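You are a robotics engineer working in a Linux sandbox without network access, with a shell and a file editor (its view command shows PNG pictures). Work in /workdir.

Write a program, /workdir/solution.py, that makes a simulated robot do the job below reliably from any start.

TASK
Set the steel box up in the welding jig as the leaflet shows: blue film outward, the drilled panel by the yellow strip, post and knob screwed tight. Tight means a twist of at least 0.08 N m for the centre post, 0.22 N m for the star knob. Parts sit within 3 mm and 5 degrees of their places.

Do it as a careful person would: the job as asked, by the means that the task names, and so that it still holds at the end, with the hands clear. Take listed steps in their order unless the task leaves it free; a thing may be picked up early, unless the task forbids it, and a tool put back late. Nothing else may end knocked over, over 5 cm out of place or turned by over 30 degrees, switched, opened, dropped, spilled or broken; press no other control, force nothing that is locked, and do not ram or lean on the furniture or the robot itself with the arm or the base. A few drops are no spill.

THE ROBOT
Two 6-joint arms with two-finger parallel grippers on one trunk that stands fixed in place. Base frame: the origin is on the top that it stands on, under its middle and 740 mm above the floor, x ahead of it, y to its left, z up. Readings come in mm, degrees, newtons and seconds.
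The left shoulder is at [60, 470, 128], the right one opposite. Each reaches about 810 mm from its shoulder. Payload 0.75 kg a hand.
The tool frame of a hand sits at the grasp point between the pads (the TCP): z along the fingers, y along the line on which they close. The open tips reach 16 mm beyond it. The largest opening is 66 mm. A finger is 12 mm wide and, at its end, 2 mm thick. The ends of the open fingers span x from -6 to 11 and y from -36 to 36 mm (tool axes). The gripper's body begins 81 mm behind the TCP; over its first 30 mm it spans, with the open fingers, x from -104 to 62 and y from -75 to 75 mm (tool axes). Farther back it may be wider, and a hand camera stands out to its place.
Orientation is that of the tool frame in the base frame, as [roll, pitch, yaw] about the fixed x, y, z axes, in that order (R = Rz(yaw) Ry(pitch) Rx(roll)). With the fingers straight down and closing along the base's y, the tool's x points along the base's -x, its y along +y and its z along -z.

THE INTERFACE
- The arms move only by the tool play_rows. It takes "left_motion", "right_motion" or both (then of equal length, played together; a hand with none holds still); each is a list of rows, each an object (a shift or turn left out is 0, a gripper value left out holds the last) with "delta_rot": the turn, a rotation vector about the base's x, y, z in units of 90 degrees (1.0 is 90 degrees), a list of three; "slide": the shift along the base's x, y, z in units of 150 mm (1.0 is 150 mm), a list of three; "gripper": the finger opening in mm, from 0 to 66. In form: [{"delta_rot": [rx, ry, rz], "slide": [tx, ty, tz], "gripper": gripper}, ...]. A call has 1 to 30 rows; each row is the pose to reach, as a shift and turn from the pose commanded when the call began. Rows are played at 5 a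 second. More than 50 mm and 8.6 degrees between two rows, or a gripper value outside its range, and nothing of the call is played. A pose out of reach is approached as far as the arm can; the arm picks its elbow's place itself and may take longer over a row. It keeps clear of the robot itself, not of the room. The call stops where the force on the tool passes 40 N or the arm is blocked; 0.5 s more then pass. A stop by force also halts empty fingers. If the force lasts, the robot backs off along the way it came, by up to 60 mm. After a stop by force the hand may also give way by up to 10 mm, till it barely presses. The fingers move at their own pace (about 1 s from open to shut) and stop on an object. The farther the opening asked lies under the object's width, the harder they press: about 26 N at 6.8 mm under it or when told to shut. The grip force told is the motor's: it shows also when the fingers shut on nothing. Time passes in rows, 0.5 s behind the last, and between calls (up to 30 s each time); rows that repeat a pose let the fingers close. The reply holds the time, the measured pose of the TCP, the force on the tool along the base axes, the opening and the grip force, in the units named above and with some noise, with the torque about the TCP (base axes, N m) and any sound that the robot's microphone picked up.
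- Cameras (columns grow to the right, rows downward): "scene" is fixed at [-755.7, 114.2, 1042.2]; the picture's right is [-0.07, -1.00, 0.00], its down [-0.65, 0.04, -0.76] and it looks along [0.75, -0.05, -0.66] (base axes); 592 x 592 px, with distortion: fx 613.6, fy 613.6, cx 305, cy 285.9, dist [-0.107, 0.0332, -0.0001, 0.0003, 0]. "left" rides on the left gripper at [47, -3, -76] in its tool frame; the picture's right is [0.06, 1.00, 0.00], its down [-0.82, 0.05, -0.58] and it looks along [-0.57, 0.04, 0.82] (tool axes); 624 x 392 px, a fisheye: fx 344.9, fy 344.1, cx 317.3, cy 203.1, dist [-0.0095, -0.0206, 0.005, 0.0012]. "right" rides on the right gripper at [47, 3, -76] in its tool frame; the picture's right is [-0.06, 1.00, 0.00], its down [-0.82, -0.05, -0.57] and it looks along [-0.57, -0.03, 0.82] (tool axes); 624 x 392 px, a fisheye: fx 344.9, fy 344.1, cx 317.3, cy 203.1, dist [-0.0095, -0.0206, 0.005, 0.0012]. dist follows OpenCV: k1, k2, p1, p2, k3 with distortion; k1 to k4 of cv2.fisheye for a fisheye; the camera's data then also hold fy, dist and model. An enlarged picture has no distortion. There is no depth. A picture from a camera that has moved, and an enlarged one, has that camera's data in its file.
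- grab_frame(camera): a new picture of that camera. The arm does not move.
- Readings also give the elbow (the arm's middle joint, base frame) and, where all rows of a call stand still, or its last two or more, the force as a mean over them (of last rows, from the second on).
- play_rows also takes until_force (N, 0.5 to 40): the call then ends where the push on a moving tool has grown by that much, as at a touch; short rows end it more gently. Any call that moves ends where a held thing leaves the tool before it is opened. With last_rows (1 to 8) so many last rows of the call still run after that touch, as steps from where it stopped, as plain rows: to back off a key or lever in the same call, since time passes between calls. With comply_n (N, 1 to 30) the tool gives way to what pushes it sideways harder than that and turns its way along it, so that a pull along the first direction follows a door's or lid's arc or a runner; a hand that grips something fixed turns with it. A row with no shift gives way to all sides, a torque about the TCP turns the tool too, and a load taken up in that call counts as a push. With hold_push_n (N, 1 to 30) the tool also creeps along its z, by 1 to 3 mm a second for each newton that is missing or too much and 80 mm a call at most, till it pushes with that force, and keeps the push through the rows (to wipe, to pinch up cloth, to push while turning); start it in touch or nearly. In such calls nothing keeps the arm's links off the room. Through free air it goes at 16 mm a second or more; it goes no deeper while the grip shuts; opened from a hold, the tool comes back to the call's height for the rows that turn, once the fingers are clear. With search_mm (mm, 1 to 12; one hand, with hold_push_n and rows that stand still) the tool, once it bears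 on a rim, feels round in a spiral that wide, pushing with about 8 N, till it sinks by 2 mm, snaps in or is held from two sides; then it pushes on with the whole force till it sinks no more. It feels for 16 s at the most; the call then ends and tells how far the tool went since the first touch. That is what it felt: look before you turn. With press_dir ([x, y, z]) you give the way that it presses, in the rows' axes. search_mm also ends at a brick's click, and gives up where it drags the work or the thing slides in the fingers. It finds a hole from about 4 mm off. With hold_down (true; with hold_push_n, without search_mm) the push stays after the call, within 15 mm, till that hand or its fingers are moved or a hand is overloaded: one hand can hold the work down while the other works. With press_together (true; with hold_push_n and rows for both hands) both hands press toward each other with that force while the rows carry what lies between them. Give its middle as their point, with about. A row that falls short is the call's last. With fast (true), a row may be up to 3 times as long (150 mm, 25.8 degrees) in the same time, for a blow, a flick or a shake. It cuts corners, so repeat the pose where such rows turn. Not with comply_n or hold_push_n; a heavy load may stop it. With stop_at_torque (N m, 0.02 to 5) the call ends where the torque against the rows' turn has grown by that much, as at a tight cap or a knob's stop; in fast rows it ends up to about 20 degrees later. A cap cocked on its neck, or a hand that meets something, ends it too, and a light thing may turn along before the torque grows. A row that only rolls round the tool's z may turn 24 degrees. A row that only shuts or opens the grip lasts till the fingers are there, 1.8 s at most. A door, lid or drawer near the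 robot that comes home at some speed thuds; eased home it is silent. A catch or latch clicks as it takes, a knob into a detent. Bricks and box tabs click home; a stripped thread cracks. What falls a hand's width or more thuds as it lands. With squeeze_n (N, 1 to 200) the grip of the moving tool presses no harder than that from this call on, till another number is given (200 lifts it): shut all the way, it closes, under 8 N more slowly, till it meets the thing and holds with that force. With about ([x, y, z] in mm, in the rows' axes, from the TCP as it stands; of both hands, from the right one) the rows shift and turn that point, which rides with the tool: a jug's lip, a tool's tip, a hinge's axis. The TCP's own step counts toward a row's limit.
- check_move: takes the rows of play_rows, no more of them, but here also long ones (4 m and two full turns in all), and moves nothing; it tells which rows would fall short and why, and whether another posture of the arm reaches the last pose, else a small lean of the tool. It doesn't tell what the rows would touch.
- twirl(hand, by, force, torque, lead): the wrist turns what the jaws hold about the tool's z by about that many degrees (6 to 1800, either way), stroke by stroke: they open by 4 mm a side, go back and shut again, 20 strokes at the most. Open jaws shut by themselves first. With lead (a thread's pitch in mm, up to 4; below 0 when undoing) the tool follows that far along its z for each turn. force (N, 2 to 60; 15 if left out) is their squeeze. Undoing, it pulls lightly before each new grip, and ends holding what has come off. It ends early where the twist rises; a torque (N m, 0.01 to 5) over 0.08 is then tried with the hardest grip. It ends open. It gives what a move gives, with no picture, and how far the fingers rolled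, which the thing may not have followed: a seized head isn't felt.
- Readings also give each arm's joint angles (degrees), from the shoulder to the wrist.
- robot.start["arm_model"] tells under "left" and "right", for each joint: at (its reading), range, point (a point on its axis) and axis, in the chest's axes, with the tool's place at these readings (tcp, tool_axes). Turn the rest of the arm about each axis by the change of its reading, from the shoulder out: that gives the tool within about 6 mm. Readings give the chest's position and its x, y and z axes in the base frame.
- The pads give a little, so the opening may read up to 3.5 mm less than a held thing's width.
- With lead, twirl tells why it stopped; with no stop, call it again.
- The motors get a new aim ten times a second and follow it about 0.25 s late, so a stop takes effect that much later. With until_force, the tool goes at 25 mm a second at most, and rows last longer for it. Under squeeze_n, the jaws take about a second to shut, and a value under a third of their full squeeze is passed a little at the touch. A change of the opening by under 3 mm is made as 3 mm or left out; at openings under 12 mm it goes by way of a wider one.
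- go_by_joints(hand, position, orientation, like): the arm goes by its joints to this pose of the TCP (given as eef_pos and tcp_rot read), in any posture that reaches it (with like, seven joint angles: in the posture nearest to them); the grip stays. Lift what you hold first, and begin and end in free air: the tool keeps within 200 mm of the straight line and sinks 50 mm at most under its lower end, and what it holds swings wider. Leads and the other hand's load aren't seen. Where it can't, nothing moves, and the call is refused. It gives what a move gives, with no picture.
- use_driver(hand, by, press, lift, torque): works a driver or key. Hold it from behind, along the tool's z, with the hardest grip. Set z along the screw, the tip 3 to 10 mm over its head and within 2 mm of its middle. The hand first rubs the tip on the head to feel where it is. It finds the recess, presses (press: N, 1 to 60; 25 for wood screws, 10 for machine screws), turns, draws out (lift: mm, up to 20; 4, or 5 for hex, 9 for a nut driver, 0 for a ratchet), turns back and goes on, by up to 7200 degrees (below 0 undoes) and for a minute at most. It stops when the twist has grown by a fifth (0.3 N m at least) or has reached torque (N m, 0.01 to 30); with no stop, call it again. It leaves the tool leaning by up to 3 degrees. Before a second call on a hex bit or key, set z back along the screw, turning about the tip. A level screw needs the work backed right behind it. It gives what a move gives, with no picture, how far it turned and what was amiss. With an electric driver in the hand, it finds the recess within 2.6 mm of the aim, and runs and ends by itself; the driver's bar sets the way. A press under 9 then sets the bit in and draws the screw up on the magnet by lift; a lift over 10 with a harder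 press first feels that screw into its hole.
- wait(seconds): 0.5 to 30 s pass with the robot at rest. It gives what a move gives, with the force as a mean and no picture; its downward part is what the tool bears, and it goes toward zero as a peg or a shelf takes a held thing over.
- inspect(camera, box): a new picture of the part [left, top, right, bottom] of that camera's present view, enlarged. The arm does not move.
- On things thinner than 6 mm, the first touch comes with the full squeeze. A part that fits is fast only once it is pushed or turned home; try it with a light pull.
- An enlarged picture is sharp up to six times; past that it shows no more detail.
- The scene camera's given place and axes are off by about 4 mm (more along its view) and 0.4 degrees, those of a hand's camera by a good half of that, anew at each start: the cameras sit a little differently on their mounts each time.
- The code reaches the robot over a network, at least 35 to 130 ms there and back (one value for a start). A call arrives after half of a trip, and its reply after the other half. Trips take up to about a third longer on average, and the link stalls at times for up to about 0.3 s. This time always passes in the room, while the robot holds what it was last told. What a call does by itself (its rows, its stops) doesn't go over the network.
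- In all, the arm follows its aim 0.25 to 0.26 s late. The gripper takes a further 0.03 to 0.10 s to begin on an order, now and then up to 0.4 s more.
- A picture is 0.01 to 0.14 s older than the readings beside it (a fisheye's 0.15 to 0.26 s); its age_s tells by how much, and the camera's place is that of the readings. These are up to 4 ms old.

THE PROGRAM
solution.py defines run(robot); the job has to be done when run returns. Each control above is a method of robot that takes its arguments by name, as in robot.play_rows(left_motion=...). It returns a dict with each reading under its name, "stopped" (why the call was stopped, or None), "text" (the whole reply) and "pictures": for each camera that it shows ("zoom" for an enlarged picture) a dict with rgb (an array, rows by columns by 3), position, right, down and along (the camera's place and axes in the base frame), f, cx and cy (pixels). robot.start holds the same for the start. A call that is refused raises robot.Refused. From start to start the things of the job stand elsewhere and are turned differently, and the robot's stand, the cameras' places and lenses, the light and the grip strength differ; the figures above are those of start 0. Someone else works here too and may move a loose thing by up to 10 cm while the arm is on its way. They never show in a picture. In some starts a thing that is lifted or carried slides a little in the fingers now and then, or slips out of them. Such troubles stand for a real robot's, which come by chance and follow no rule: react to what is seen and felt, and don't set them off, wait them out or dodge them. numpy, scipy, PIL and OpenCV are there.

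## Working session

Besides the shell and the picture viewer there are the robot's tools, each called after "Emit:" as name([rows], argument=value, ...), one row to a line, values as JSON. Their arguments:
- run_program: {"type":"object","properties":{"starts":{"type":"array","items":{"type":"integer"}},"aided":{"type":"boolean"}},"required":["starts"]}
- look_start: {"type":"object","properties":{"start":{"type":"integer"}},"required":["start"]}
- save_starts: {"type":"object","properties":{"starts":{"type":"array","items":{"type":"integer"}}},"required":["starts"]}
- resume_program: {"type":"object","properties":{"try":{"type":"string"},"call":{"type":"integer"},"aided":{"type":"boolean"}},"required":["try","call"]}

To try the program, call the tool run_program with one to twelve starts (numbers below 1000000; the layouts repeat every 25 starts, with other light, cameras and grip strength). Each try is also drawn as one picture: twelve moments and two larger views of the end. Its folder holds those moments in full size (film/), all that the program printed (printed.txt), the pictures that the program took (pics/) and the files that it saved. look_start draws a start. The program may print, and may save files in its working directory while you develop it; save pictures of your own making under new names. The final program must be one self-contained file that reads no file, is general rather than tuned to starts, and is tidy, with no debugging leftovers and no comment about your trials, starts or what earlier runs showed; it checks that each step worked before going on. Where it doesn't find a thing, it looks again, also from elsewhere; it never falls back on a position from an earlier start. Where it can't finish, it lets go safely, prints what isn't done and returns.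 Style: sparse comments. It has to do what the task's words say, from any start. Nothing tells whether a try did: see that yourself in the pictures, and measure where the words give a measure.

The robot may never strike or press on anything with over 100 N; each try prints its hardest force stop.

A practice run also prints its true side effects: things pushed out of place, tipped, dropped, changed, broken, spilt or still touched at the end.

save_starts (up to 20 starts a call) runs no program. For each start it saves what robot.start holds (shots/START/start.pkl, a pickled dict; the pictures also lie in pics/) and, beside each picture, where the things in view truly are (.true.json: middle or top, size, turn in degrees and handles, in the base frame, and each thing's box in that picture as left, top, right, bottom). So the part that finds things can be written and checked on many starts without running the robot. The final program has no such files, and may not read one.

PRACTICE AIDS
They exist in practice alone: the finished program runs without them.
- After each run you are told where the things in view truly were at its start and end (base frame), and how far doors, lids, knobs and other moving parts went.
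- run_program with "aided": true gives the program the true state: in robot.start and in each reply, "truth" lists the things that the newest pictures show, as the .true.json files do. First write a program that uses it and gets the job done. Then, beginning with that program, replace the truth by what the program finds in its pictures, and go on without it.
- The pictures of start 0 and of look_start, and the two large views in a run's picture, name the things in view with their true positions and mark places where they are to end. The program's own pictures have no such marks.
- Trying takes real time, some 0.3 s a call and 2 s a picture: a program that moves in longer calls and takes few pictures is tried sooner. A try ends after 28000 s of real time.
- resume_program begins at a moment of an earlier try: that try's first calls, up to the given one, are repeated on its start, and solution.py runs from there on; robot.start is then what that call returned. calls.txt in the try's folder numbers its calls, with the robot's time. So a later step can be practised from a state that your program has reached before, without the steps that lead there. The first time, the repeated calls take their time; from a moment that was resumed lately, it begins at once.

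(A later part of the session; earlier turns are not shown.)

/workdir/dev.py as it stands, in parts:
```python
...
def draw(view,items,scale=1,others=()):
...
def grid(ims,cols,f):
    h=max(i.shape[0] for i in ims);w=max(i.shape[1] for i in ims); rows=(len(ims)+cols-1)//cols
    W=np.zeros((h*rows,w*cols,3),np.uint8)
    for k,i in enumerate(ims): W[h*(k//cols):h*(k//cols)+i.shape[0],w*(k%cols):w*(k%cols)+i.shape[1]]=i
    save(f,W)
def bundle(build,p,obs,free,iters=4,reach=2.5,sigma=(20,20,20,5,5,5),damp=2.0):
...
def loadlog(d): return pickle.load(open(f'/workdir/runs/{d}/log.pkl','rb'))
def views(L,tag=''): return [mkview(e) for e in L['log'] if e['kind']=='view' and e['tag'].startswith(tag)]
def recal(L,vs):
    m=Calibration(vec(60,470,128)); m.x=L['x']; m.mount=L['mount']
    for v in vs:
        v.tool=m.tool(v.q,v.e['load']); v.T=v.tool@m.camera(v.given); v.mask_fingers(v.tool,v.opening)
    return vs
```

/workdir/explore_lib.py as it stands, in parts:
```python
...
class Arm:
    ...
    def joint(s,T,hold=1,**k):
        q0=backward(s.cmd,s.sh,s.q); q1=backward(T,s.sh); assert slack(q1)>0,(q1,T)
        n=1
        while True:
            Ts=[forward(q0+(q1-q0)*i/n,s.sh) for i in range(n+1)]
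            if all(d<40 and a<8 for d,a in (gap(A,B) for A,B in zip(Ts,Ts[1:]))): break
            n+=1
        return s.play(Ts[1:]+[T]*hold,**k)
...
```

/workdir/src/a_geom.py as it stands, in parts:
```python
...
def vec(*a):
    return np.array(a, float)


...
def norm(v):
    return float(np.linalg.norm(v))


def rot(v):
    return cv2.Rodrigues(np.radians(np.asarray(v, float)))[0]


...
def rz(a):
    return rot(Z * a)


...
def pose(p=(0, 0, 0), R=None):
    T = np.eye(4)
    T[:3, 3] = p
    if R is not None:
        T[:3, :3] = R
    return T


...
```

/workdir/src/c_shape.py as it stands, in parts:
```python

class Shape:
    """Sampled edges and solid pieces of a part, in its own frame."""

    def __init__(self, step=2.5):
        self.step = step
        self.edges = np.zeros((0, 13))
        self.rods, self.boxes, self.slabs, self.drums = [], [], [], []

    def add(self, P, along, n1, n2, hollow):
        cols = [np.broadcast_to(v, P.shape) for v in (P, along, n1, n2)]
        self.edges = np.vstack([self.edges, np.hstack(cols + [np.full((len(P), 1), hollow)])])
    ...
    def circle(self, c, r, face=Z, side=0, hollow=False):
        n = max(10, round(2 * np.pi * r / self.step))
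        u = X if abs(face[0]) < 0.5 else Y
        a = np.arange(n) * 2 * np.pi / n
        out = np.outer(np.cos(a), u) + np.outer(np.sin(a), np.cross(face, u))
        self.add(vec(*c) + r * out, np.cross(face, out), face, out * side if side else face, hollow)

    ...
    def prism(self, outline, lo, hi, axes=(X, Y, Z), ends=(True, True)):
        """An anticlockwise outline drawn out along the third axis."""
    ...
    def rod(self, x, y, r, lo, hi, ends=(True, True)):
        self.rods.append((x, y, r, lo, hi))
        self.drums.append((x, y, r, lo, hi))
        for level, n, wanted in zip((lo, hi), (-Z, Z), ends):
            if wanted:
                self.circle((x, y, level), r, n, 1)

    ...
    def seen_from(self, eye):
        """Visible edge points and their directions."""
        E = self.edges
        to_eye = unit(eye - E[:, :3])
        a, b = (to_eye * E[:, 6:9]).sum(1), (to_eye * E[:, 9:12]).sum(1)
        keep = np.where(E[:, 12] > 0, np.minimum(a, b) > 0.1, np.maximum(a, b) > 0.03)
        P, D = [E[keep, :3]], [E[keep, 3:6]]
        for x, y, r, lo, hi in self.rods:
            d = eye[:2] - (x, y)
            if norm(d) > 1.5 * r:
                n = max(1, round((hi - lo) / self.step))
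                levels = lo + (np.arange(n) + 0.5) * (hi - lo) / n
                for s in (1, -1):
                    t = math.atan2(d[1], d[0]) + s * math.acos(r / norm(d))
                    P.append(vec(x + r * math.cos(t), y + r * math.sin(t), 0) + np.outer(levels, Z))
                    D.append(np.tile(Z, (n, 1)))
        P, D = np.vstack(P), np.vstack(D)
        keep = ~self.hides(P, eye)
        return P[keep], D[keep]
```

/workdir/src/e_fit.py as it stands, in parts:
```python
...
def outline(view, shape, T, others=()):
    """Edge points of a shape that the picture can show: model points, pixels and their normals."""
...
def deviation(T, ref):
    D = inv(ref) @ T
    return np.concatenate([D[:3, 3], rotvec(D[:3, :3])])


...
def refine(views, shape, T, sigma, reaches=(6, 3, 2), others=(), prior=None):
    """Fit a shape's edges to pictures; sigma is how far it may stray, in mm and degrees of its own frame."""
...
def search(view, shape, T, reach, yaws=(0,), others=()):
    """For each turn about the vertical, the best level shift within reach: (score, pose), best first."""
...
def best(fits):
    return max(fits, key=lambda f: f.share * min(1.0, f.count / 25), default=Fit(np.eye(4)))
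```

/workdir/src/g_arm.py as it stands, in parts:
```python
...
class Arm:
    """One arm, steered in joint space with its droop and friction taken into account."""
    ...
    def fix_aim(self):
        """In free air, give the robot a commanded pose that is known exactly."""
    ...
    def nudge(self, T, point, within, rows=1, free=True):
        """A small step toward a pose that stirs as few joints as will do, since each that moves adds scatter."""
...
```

Emit:
run_program(starts=[0,1,16], aided=true)

```text
start 0: the program ran to its end; ended at 199 s after 179 calls; force stops 0; side effects: none; picture: runs/020_start0/film.png
truly, at the start (base frame, mm): slotted block middle [422.0, 146.0, 14.0], turned -1.0 degrees; drilled side panel middle [454.0, 492.0, 45.0], turned -62.0 degrees; slotted block middle [344.0, 56.0, 14.0], turned -148.0 degrees; short side panel middle [413.0, 470.0, 45.0], turned -62.0 degrees; slotted block middle [92.0, 115.0, 14.0], turned 55.0 degrees; long side panel middle [495.0, 513.0, 45.0], turned -62.0 degrees; slotted block middle [214.0, 63.0, 14.0], turned -154.0 degrees; short side panel middle [373.0, 449.0, 45.0], turned -62.0 degrees; purge ring middle [659.0, 492.0, 7.0], turned 42.0 degrees; top cover middle [153.0, -81.0, 15.0], turned -31.0 degrees; thrust washer middle [778.0, 344.0, 5.0], turned 162.0 degrees; centre post middle [584.0, 421.0, 70.0], turned -106.0 degrees; star knob middle [528.0, 199.0, 12.0], turned 160.0 degrees; panel rack middle [434.0, 481.0, 14.0], turned -152.0 degrees; peg board middle [563.0, 349.0, 12.0], turned -106.0 degrees; leaflet middle [601.0, 101.0, 133.0], turned -137.0 degrees
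truly, at the end (base frame, mm): slotted block middle [422.0, 146.0, 14.0], turned -1.0 degrees; drilled side panel middle [454.0, 492.0, 45.0], turned -62.0 degrees; slotted block middle [344.0, 56.0, 14.0], turned -148.0 degrees; short side panel middle [413.0, 470.0, 45.0], turned -62.0 degrees; slotted block middle [92.0, 115.0, 14.0], turned 55.0 degrees; long side panel middle [495.0, 513.0, 45.0], turned -62.0 degrees; slotted block middle [214.0, 63.0, 14.0], turned -154.0 degrees; short side panel middle [373.0, 449.0, 45.0], turned -62.0 degrees; purge ring middle [659.0, 492.0, 7.0], turned 42.0 degrees; top cover middle [153.0, -81.0, 15.0], turned -31.0 degrees; thrust washer middle [778.0, 344.0, 5.0], turned 162.0 degrees; centre post middle [584.0, 421.0, 70.0], turned -106.0 degrees; star knob middle [528.0, 199.0, 12.0], turned 160.0 degrees; panel rack middle [434.0, 481.0, 14.0], turned -152.0 degrees; peg board middle [563.0, 349.0, 12.0], turned -106.0 degrees; leaflet middle [601.0, 101.0, 133.0], turned -137.0 degrees
skip 3
unseen slotted block
unseen top cover
unseen purge ring
settle [1.54 0.31 0.48 0.41] [3.36 1.05 1.71 0.62]

start 1: the program ran to its end; ended at 259 s after 233 calls; force stops 0; side effects: none; picture: runs/020_start1/film.png
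truly, at the start (base frame, mm): slotted block middle [187.0, 156.0, 14.0], turned 118.0 degrees; drilled side panel middle [518.0, 503.0, 45.0], turned -38.0 degrees; slotted block middle [357.0, 157.0, 14.0], turned 110.0 degrees; short side panel middle [490.0, 466.0, 45.0], turned -38.0 degrees; slotted block middle [457.0, 232.0, 14.0], turned 146.0 degrees; long side panel middle [547.0, 539.0, 45.0], turned -38.0 degrees; slotted block middle [86.0, 54.0, 14.0], turned -88.0 degrees; short side panel middle [462.0, 430.0, 45.0], turned -38.0 degrees; purge ring middle [668.0, 338.0, 7.0], turned 56.0 degrees; top cover middle [254.0, -26.0, 15.0], turned 135.0 degrees; thrust washer middle [707.0, 671.0, 5.0], turned 132.0 degrees; centre post middle [696.0, 479.0, 70.0], turned -139.0 degrees; star knob middle [538.0, 365.0, 15.0], turned 174.0 degrees; panel rack middle [504.0, 484.0, 14.0], turned -128.0 degrees; peg board middle [639.0, 430.0, 12.0], turned -139.0 degrees
truly, at the end (base frame, mm): slotted block middle [187.0, 156.0, 14.0], turned 118.0 degrees; drilled side panel middle [518.0, 503.0, 45.0], turned -38.0 degrees; slotted block middle [357.0, 157.0, 14.0], turned 110.0 degrees; short side panel middle [490.0, 466.0, 45.0], turned -38.0 degrees; slotted block middle [457.0, 232.0, 14.0], turned 146.0 degrees; long side panel middle [547.0, 539.0, 45.0], turned -38.0 degrees; slotted block middle [86.0, 54.0, 14.0], turned -88.0 degrees; short side panel middle [462.0, 430.0, 45.0], turned -38.0 degrees; purge ring middle [668.0, 338.0, 7.0], turned 56.0 degrees; top cover middle [254.0, -26.0, 15.0], turned 135.0 degrees; thrust washer middle [707.0, 671.0, 5.0], turned 132.0 degrees; centre post middle [696.0, 479.0, 70.0], turned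 -139.0 degrees; star knob middle [538.0, 365.0, 15.0], turned 174.0 degrees; peg board middle [639.0, 430.0, 12.0], turned -139.0 degrees; panel rack middle [504.0, 484.0, 14.0], turned -128.0 degrees
skip 8
unseen slotted block
settle [2.01 0.36 0.81 0.55] [4.43 0.75 5.09 1.21]

start 16: the program ran to its end; ended at 217 s after 187 calls; force stops 0; side effects: none; picture: runs/020_start16/film.png
truly, at the start (base frame, mm): slotted block middle [36.0, 238.0, 14.0], turned -102.0 degrees; drilled side panel middle [475.0, 572.0, 45.0], turned -37.0 degrees; slotted block middle [396.0, 188.0, 14.0], turned 123.0 degrees; short side panel middle [447.0, 535.0, 45.0], turned -37.0 degrees; slotted block middle [241.0, 81.0, 14.0], turned 0.0 degrees; long side panel middle [502.0, 608.0, 45.0], turned -37.0 degrees; slotted block middle [113.0, 161.0, 14.0], turned 100.0 degrees; short side panel middle [420.0, 498.0, 45.0], turned -37.0 degrees; purge ring middle [513.0, 271.0, 13.0], turned 127.0 degrees; top cover middle [166.0, -172.0, 15.0], turned -67.0 degrees; thrust washer middle [727.0, 433.0, 5.0], turned -26.0 degrees; centre post middle [602.0, 445.0, 70.0], turned -126.0 degrees; star knob middle [459.0, 313.0, 15.0], turned 23.0 degrees; panel rack middle [461.0, 553.0, 14.0], turned -127.0 degrees; peg board middle [558.0, 384.0, 12.0], turned -126.0 degrees
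truly, at the end (base frame, mm): slotted block middle [36.0, 238.0, 14.0], turned -102.0 degrees; drilled side panel middle [475.0, 572.0, 45.0], turned -37.0 degrees; short side panel middle [447.0, 535.0, 45.0], turned -37.0 degrees; long side panel middle [502.0, 608.0, 45.0], turned -37.0 degrees; slotted block middle [113.0, 161.0, 14.0], turned 100.0 degrees; short side panel middle [420.0, 498.0, 45.0], turned -37.0 degrees; purge ring middle [513.0, 271.0, 13.0], turned 127.0 degrees; top cover middle [166.0, -172.0, 15.0], turned -67.0 degrees; thrust washer middle [727.0, 433.0, 5.0], turned -26.0 degrees; centre post middle [602.0, 445.0, 70.0], turned -126.0 degrees; star knob middle [459.0, 313.0, 15.0], turned 23.0 degrees; panel rack middle [461.0, 553.0, 14.0], turned -127.0 degrees; peg board middle [558.0, 384.0, 12.0], turned -126.0 degrees
skip 3
skip 8
unseen slotted block
unseen top cover
unseen slotted block
unseen thrust washer
settle [1.14 0.31 0.7  0.32] [2.31 0.86 1.13 0.8 ]
```

```bash
cd /workdir
cat > t8.py <<'E'
from dev import *
ims=[]
for d in ('020_start0','020_start1','020_start16','010_start10'):
    L=loadlog(d)
    for v in views(L,'close'):
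        if v.h==v.w and any(k in v.tag for k in sys.argv[1:]): ims.append(cv2.resize(v.rgb,(330,330),interpolation=cv2.INTER_AREA))
print(len(ims)); grid(ims[:20],5,'/tmp/a.png')
E
python3 t8.py knob post
```

```text
24
```

View /tmp/a.png

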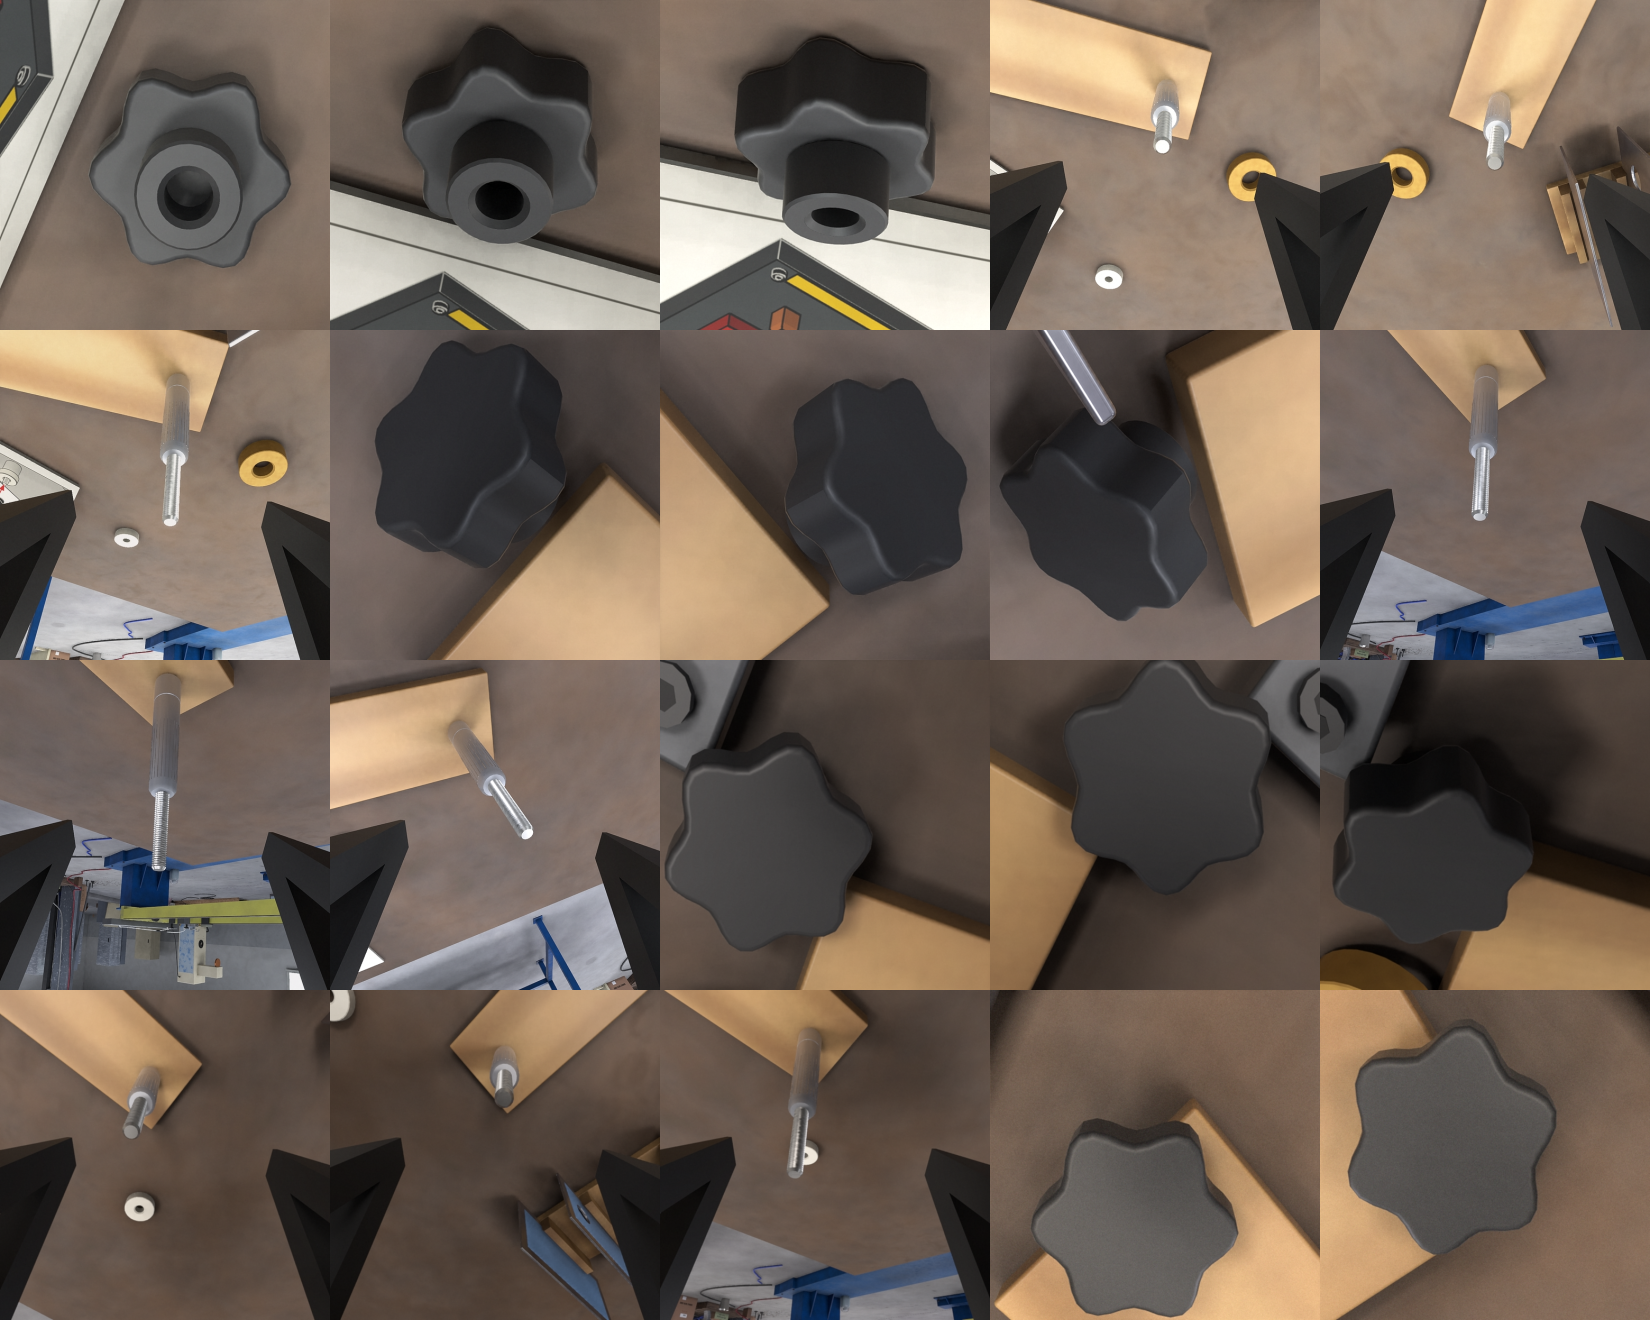

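```bash
cd /workdir && python3 - <<'E'
s=open('src/c_shape.py').read()
s=s.replace('''        self.rods, self.boxes, self.slabs, self.drums = [], [], [], []''','''        self.walls, self.boxes, self.slabs, self.drums = [], [], [], []''')
s=s.replace('''        self.rods.append((x, y, r, lo, hi))
''','''        self.walls.append((radial(np.full(48, r)) + (x, y), lo, hi))
''')
a=s.index('        for x, y, r, lo, hi in self.rods:'); b=s.index('        P, D = np.vstack(P), np.vstack(D)')
s=s[:a]+'''        for ring, lo, hi in self.walls:
            ahead = np.roll(ring, -1, 0)
            along, to_eye = ahead - np.roll(ring, 1, 0), eye[:2] - ring
            facing = along[:, 0] * to_eye[:, 1] - along[:, 1] * to_eye[:, 0]
            after = np.roll(facing, -1)
            n = max(1, round((hi - lo) / self.step))
            for k in np.flatnonzero(facing * after < 0):
                p = ring[k] + (ahead[k] - ring[k]) * facing[k] / (facing[k] - after[k])
                P.append(vec(*p, lo) + np.outer((np.arange(n) + 0.5) * (hi - lo) / n, Z))
                D.append(np.tile(Z, (n, 1)))
'''+s[b:]
s=s.replace('''

class Shape:''','''

def radial(radii):
    a = np.arange(len(radii)) * 2 * np.pi / len(radii)
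    return radii[:, None] * np.stack([np.cos(a), np.sin(a)], 1)


class Shape:''')
open('src/c_shape.py','w').write(s)
E
cat > t9.py <<'E'
from dev import *
RUNS=('020_start0','020_start1','020_start16','010_start10')
def gather(name,shape,flt=lambda t:True,base=None,reach=8):
    obs=[]
    for d in RUNS:
        L=loadlog(d)
        for v in recal(L,views(L,'close '+name)):
            if v.h!=v.w: continue
            xy=vec(*map(float,v.tag.split()[-2:])); t=min((t for t in L['truth'] if t['name']==name),key=lambda t:norm(t['centre'][:2]-xy))
            if not flt(t): continue
            T=pose((*t['centre'][:2],t['foot_top_z'][0]),rz(t['yaw']))
            if t['tilt']>170: T=T@pose(Z*24,rot(X*180))
            yaws=base or (0,)
            f=best(refine([v],shape,U,(5,5,2,.4,.4,5),(8,5,3,2)) for _,U in search(v,shape,T,reach,yaws)[:3])
            print(d,name,round(f.share,2),f.count,deviation(f.T,T).round(1),t['tilt'])
            obs.append([v,f.T])
    return obs
def show(obs,sh,n=6,size=520):
    grid([cv2.resize(draw(o[0],[(sh,o[1])]),(size,size),interpolation=cv2.INTER_AREA) if size!=624 else draw(o[0],[(sh,o[1])]) for o in obs[:n]],3,'/tmp/a.png')
if __name__=='__main__':
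  def knob(p):
    s=Shape(1.2); a=np.radians(np.arange(0,360,4)); r=20-p['a1']*(1-np.cos(6*a))-p['a2']*(1-np.cos(12*a))
    s.prism(radial(r-p['f']),p['lo'],24-p['f']); s.walls.append((radial(r),p['lo']+1,23))
    s.rod(0,0,p['rb'],0,p['lo']-p['f'],(True,False)); s.circle((0,0,0),p['rh'],-Z)
    s.drums.append((0,0,15,11.5,23.2))
    for k in a[::15]: s.drums.append((15*math.cos(k),15*math.sin(k),4,11.5,23.2))
    return s
  p=dict(a1=2,a2=0.2,f=.4,lo=11,rb=9.5,rh=5.5)
  obs=gather('star knob',knob(p),lambda t:t['tilt'] in(0,180),range(0,60,6))
  p=bundle(knob,p,obs,list(p),6,reach=4,sigma=(9,9,3,.5,.5,5)); show(obs,knob(p))
E
python3 t9.py
```

```text
020_start0 star knob 0.54 148 [  3.6   0.1   2.4   0.6  -0.  -59.2] 180
020_start0 star knob 0.47 114 [  3.5   1.1   1.2  -0.1   0.1 -59. ] 180
020_start0 star knob 0.45 109 [ 3.9  2.3  1.7 -0.5  0.3 -2.1] 180
010_start10 star knob 0.58 102 [-5.   7.6 -1.  -0.1 -0.3 -0.7] 0
010_start10 star knob 0.47 64 [-4.2  7.7 -2.6 -0.5  0.  56.6] 0
010_start10 star knob 0.64 103 [-5.1  8.3 -2.3  0.4 -1.  -1.8] 0
0 0.543 {'a1': 1.97, 'a2': 0.17, 'f': 0.38, 'lo': 11.14, 'rb': 9.52, 'rh': 5.67}
1 0.602 {'a1': 1.94, 'a2': 0.14, 'f': 0.35, 'lo': 11.23, 'rb': 9.54, 'rh': 5.75}
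2 0.629 {'a1': 1.92, 'a2': 0.1, 'f': 0.34, 'lo': 11.32, 'rb': 9.55, 'rh': 5.77}
3 0.668 {'a1': 1.91, 'a2': 0.09, 'f': 0.32, 'lo': 11.38, 'rb': 9.55, 'rh': 5.78}
4 0.677 {'a1': 1.91, 'a2': 0.08, 'f': 0.31, 'lo': 11.43, 'rb': 9.55, 'rh': 5.79}
5 0.7 {'a1': 1.91, 'a2': 0.05, 'f': 0.29, 'lo': 11.49, 'rb': 9.57, 'rh': 5.8}
```

View /tmp/a.png

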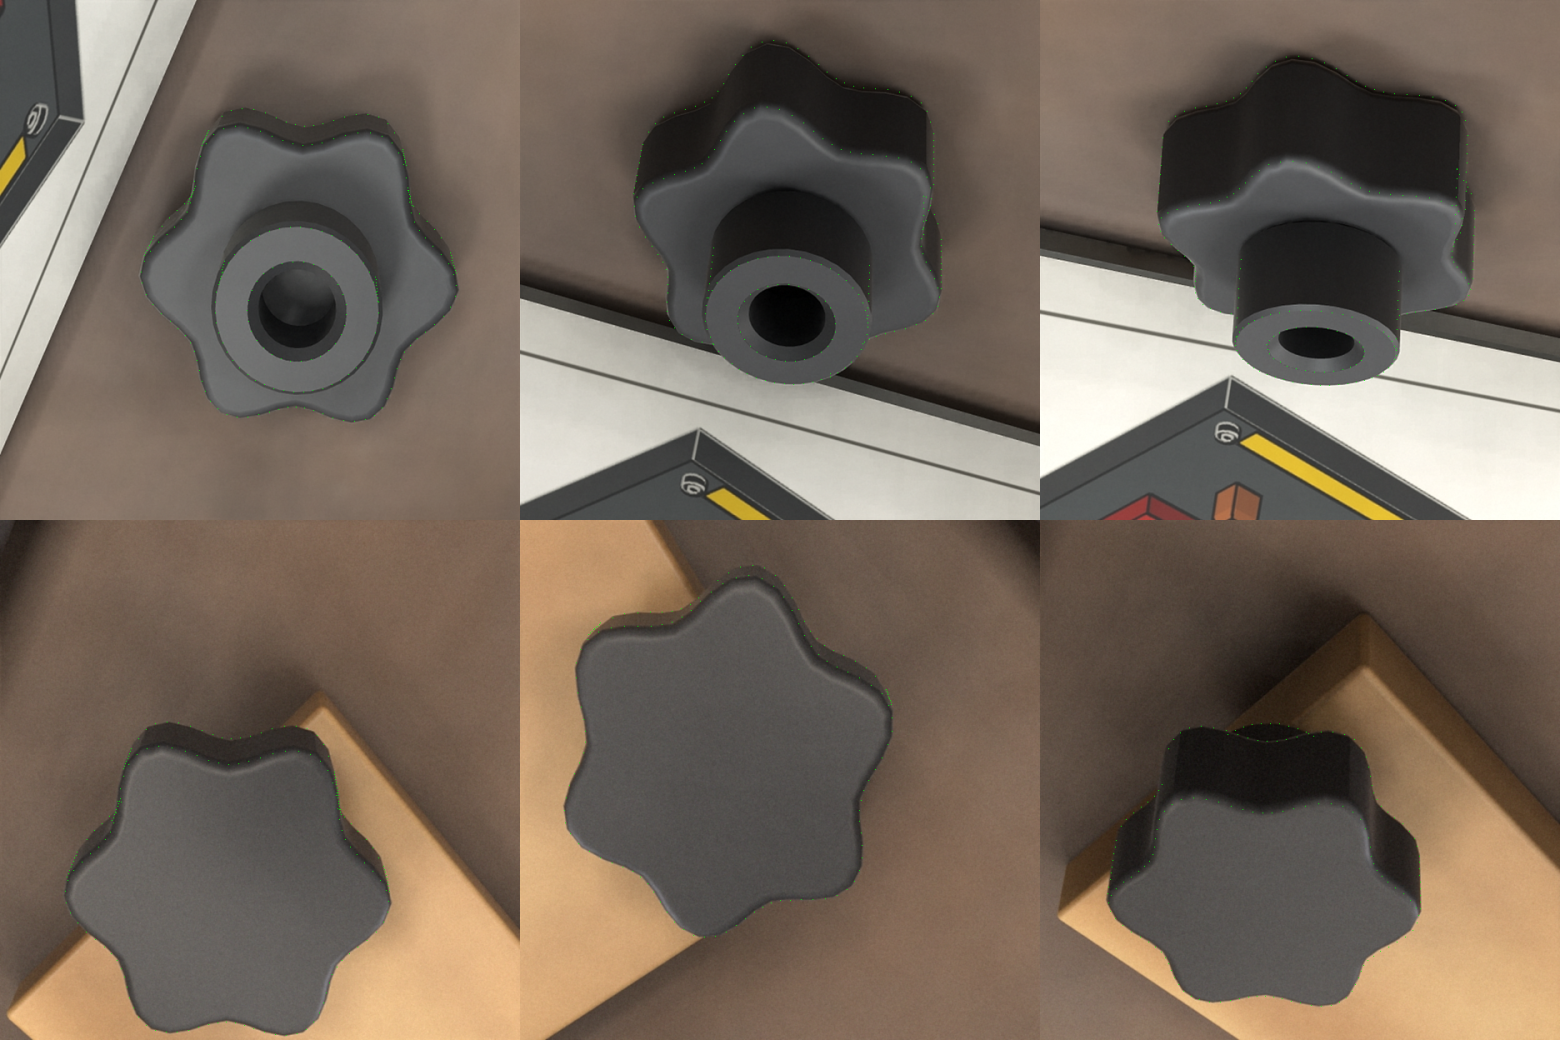

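```bash
cd /workdir && cat > t10.py <<'E'
from t9 import *
ims=[]
def keep(obs,sh,idx):
    for i in idx:
        if i<len(obs): ims.append(cv2.resize(draw(obs[i][0],[(sh,obs[i][1])],2),(520,520),interpolation=cv2.INTER_AREA))
def block(p):
    s=Shape(2.0); c=p['c']
    s.prism([(-20.5,0),(20.5,0),(20.5,p['fl']),(p['w'],p['fl']),(p['w'],28),(c+p['m'],28),(c+p['s'],p['zm']),(c+p['s'],p['z0']),(c-p['s'],p['z0']),(c-p['s'],p['zm']),(c-p['m'],28),(-20.5,28)],-28,28,(Y,Z,X))
    s.boxes+=[(vec(-28,-20.5,0),vec(28,20.5,3)),(vec(-28,-9,0),vec(28,20.5,9.8)),(vec(-28,-20.5,0),vec(28,-14.5,27.8)),(vec(-28,-8.5,0),vec(28,-2.7,27.8)),(vec(-28,-15,0),vec(28,-13,23)),(vec(-28,-10,0),vec(28,-8,23))]
    for x in (-p['hx'],p['hx']): s.circle((x,p['hy'],p['fl']),p['hr'])
    return s
p=dict(fl=10,w=-2.5,c=-11.5,m=2.5,s=1.4,zm=24,z0=3.5,hx=16,hy=10,hr=4.75)
obs=gather('slotted block',block(p),reach=14); p=bundle(block,p,obs,list(p),5,reach=4,sigma=(9,9,3,.5,.5,5)); keep(obs,block(p),range(0,9))
grid(ims,3,'/tmp/a.png')
E
python3 t10.py
```

```text
020_start0 slotted block 0.22 60 [ 2.1 13.6  4.7  0.  -0.1  0.3] 0
020_start0 slotted block 0.24 64 [-2.6 12.4  5.1 -0.6  0.   0.1] 0
020_start0 slotted block 0.31 95 [-1.6  0.5 -1.1  0.5  0.3  0.6] 0
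020_start1 slotted block 0.26 76 [ 4.6 -9.  -1.6  0.2 -0.2 -0.3] 0
020_start1 slotted block 0.32 73 [ 2.8 13.1  5.9 -0.2  0.5  0. ] 0
020_start1 slotted block 0.38 102 [ 5.9 -3.1 -1.6  2.   0.6  0. ] 0
020_start16 slotted block 0.23 70 [-5.4 -9.1  2.6  0.3  0.2 -1.1] 0
020_start16 slotted block 0.34 108 [-4.8  2.6  3.5  1.1 -0.8 -1.1] 0
010_start10 slotted block 0.3 91 [-4.2 -8.6  4.1  1.3  0.  -0.4] 0
010_start10 slotted block 0.26 78 [ 5.3  9.6 -1.1  0.8 -1.9 -0. ] 0
0 0.282 {'fl': 9.99, 'w': -2.58, 'c': -11.59, 'm': 2.59, 's': 1.27, 'zm': 23.49, 'z0': 3.76, 'hx': 16.01, 'hy': 10.03, 'hr': 4.75}
1 0.282 {'fl': 9.83, 'w': -2.64, 'c': -11.64, 'm': 2.66, 's': 1.16, 'zm': 23.36, 'z0': 3.95, 'hx': 16.05, 'hy': 10.04, 'hr': 4.76}
2 0.305 {'fl': 9.7, 'w': -2.69, 'c': -11.71, 'm': 2.7, 's': 1.07, 'zm': 23.11, 'z0': 4.36, 'hx': 16.1, 'hy': 10.04, 'hr': 4.77}
3 0.307 {'fl': 9.68, 'w': -2.74, 'c': -11.8, 'm': 2.73, 's': 0.98, 'zm': 23.14, 'z0': 4.89, 'hx': 16.1, 'hy': 10.04, 'hr': 4.78}
4 0.316 {'fl': 9.6, 'w': -2.78, 'c': -11.86, 'm': 2.75, 's': 0.9, 'zm': 23.78, 'z0': 5.19, 'hx': 16.15, 'hy': 10.03, 'hr': 4.81}
```

View /tmp/a.png

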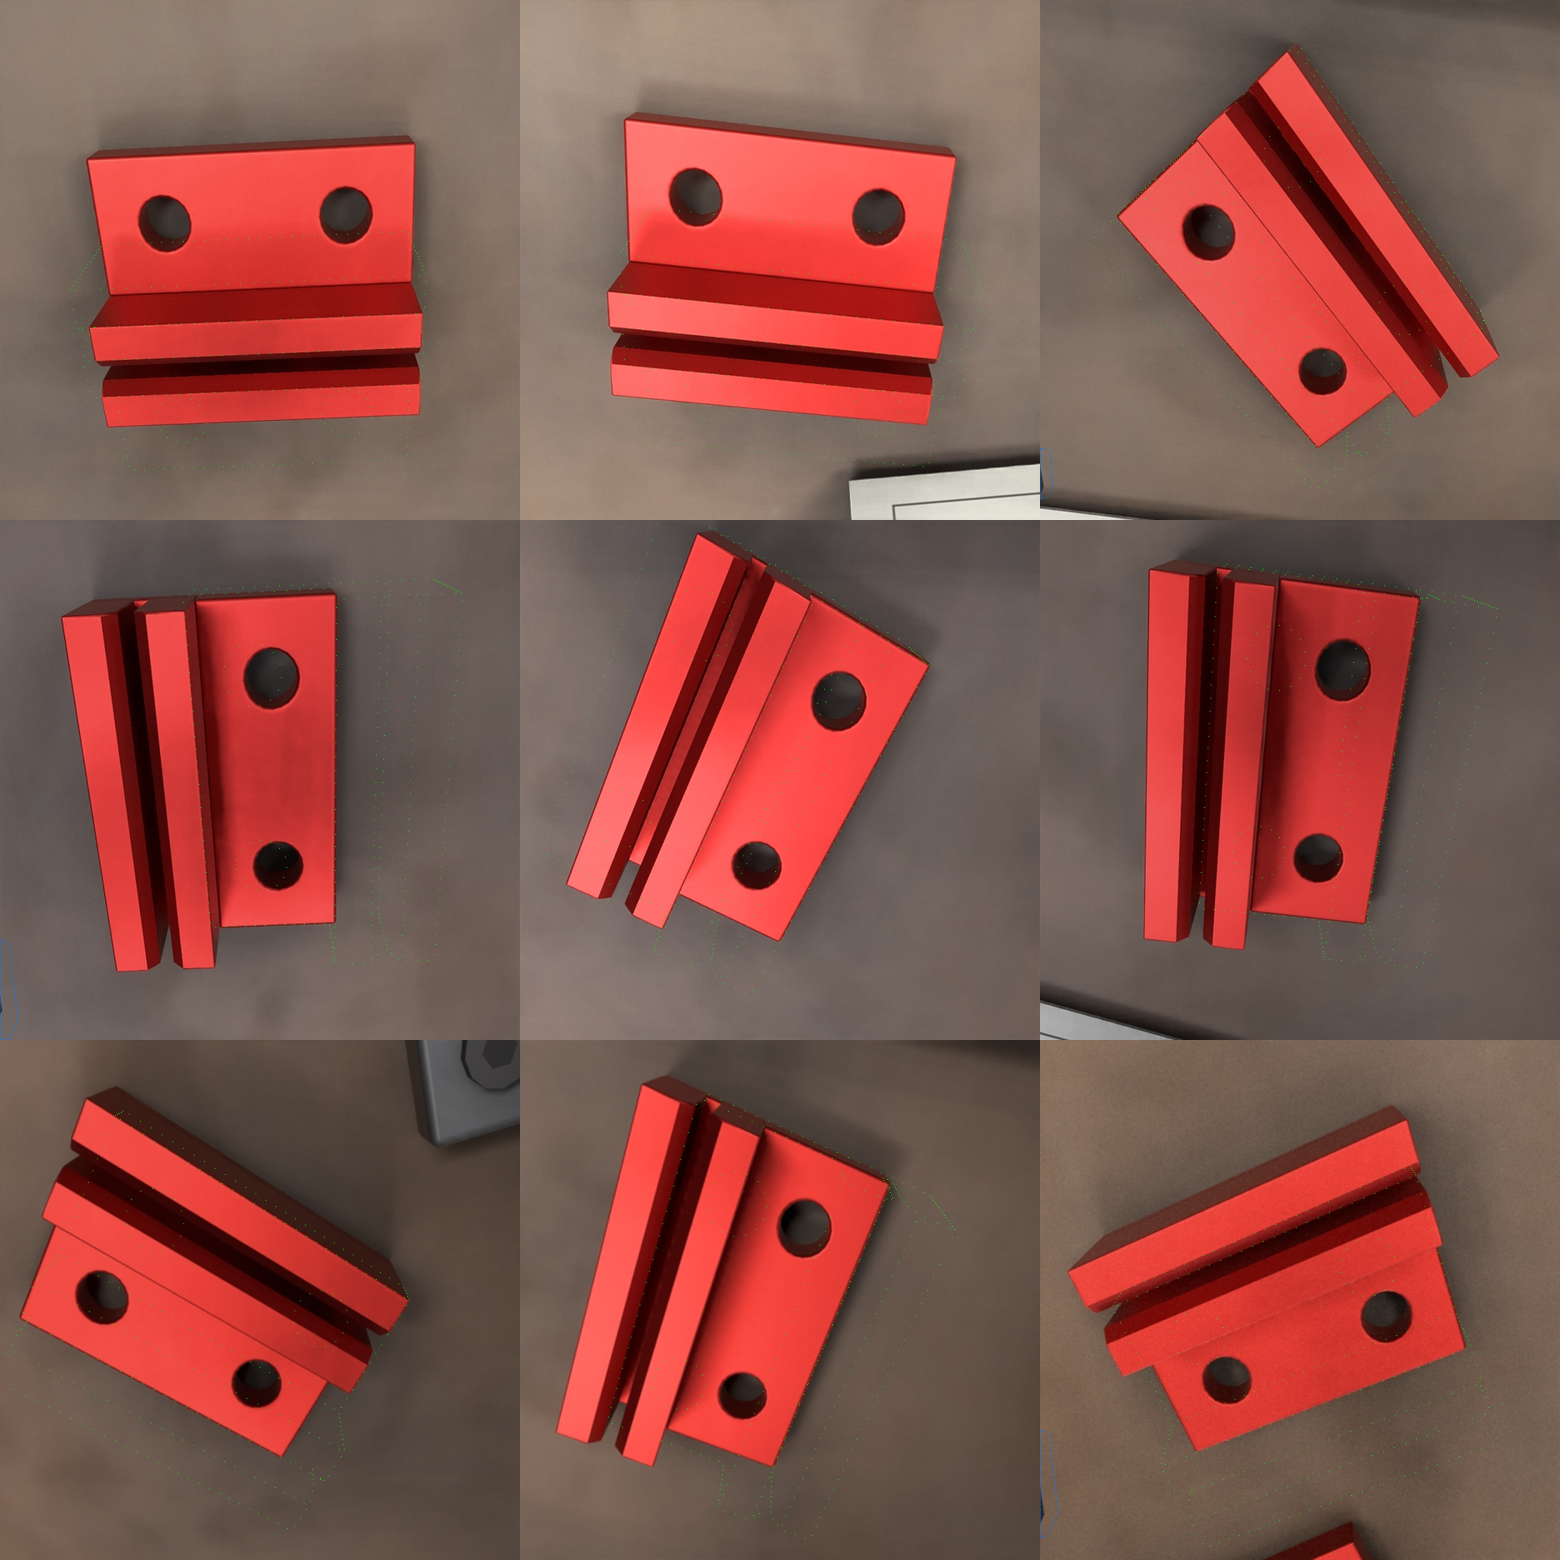

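```bash
cd /workdir && cat >> dev.py <<'E'
def over(view,items,size=400,others=(),box=None):
    x0,y0,w,h=box or (0,0,view.w,view.h); k=size/w
    im=cv2.resize(np.ascontiguousarray(view.rgb[y0:y0+h,x0:x0+w]),None,fx=k,fy=k,interpolation=cv2.INTER_AREA if k<1 else cv2.INTER_CUBIC)
    for it in items:
        _,uv,n=outline(view,it[0],it[1],others)
        for u in uv: cv2.circle(im,tuple(int(a) for a in ((u-(x0,y0)+.5)*k-.5)*8),5,it[2] if len(it)>2 else (0,255,0),-1,cv2.LINE_AA,3)
    return im
E
sed -i 's/ims.append(cv2.resize(draw(obs\[i\]\[0\],\[(sh,obs\[i\]\[1\])\],2),(520,520),interpolation=cv2.INTER_AREA))/ims.append(over(obs[i][0],[(sh,obs[i][1])],440))/; s/block(p),reach=14)/block(p),base=(180,))/; s/range(0,9))/(0,4,7))/' t10.py && python3 t10.py
```

```text
020_start0 slotted block 0.71 213 [   2.1   -0.6   -3.8    0.1   -0.6 -179.7] 0
020_start0 slotted block 0.74 224 [   1.3   -1.2   -3.6    0.1   -0.5 -179.9] 0
020_start0 slotted block 0.7 205 [  -1.5    0.4   -3.4    0.1    0.2 -179.4] 0
020_start1 slotted block 0.55 164 [  3.8   7.7  -3.4  -0.3  -1.  179.8] 0
020_start1 slotted block 0.61 147 [   2.     7.9   -4.     0.2    0.9 -179.9] 0
020_start1 slotted block 0.61 151 [   5.3    4.9   -4.4    0.4   -0.5 -179.8] 0
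020_start16 slotted block 0.7 196 [ -8.3  -7.3  -4.4   0.2  -0.4 178.9] 0
020_start16 slotted block 0.59 145 [ -5.4   9.8  -5.4  -0.5   0.  178.9] 0
010_start10 slotted block 0.73 214 [ -3.7   0.2  -3.    0.1  -0.7 179.6] 0
010_start10 slotted block 0.72 181 [  5.6  -2.6  -3.2   0.    0.8 179.7] 0
0 0.668 {'fl': 9.97, 'w': -2.53, 'c': -11.57, 'm': 2.44, 's': 1.32, 'zm': 24.25, 'z0': 4.75, 'hx': 16.06, 'hy': 9.67, 'hr': 4.63}
1 0.758 {'fl': 9.98, 'w': -2.54, 'c': -11.57, 'm': 2.4, 's': 1.3, 'zm': 24.38, 'z0': 5.26, 'hx': 16.07, 'hy': 9.64, 'hr': 4.62}
2 0.766 {'fl': 9.99, 'w': -2.54, 'c': -11.58, 'm': 2.39, 's': 1.31, 'zm': 24.49, 'z0': 5.41, 'hx': 16.07, 'hy': 9.63, 'hr': 4.62}
3 0.763 {'fl': 9.99, 'w': -2.54, 'c': -11.58, 'm': 2.39, 's': 1.31, 'zm': 24.48, 'z0': 5.44, 'hx': 16.07, 'hy': 9.63, 'hr': 4.62}
4 0.763 {'fl': 9.99, 'w': -2.54, 'c': -11.57, 'm': 2.39, 's': 1.3, 'zm': 24.48, 'z0': 5.45, 'hx': 16.07, 'hy': 9.64, 'hr': 4.62}
```

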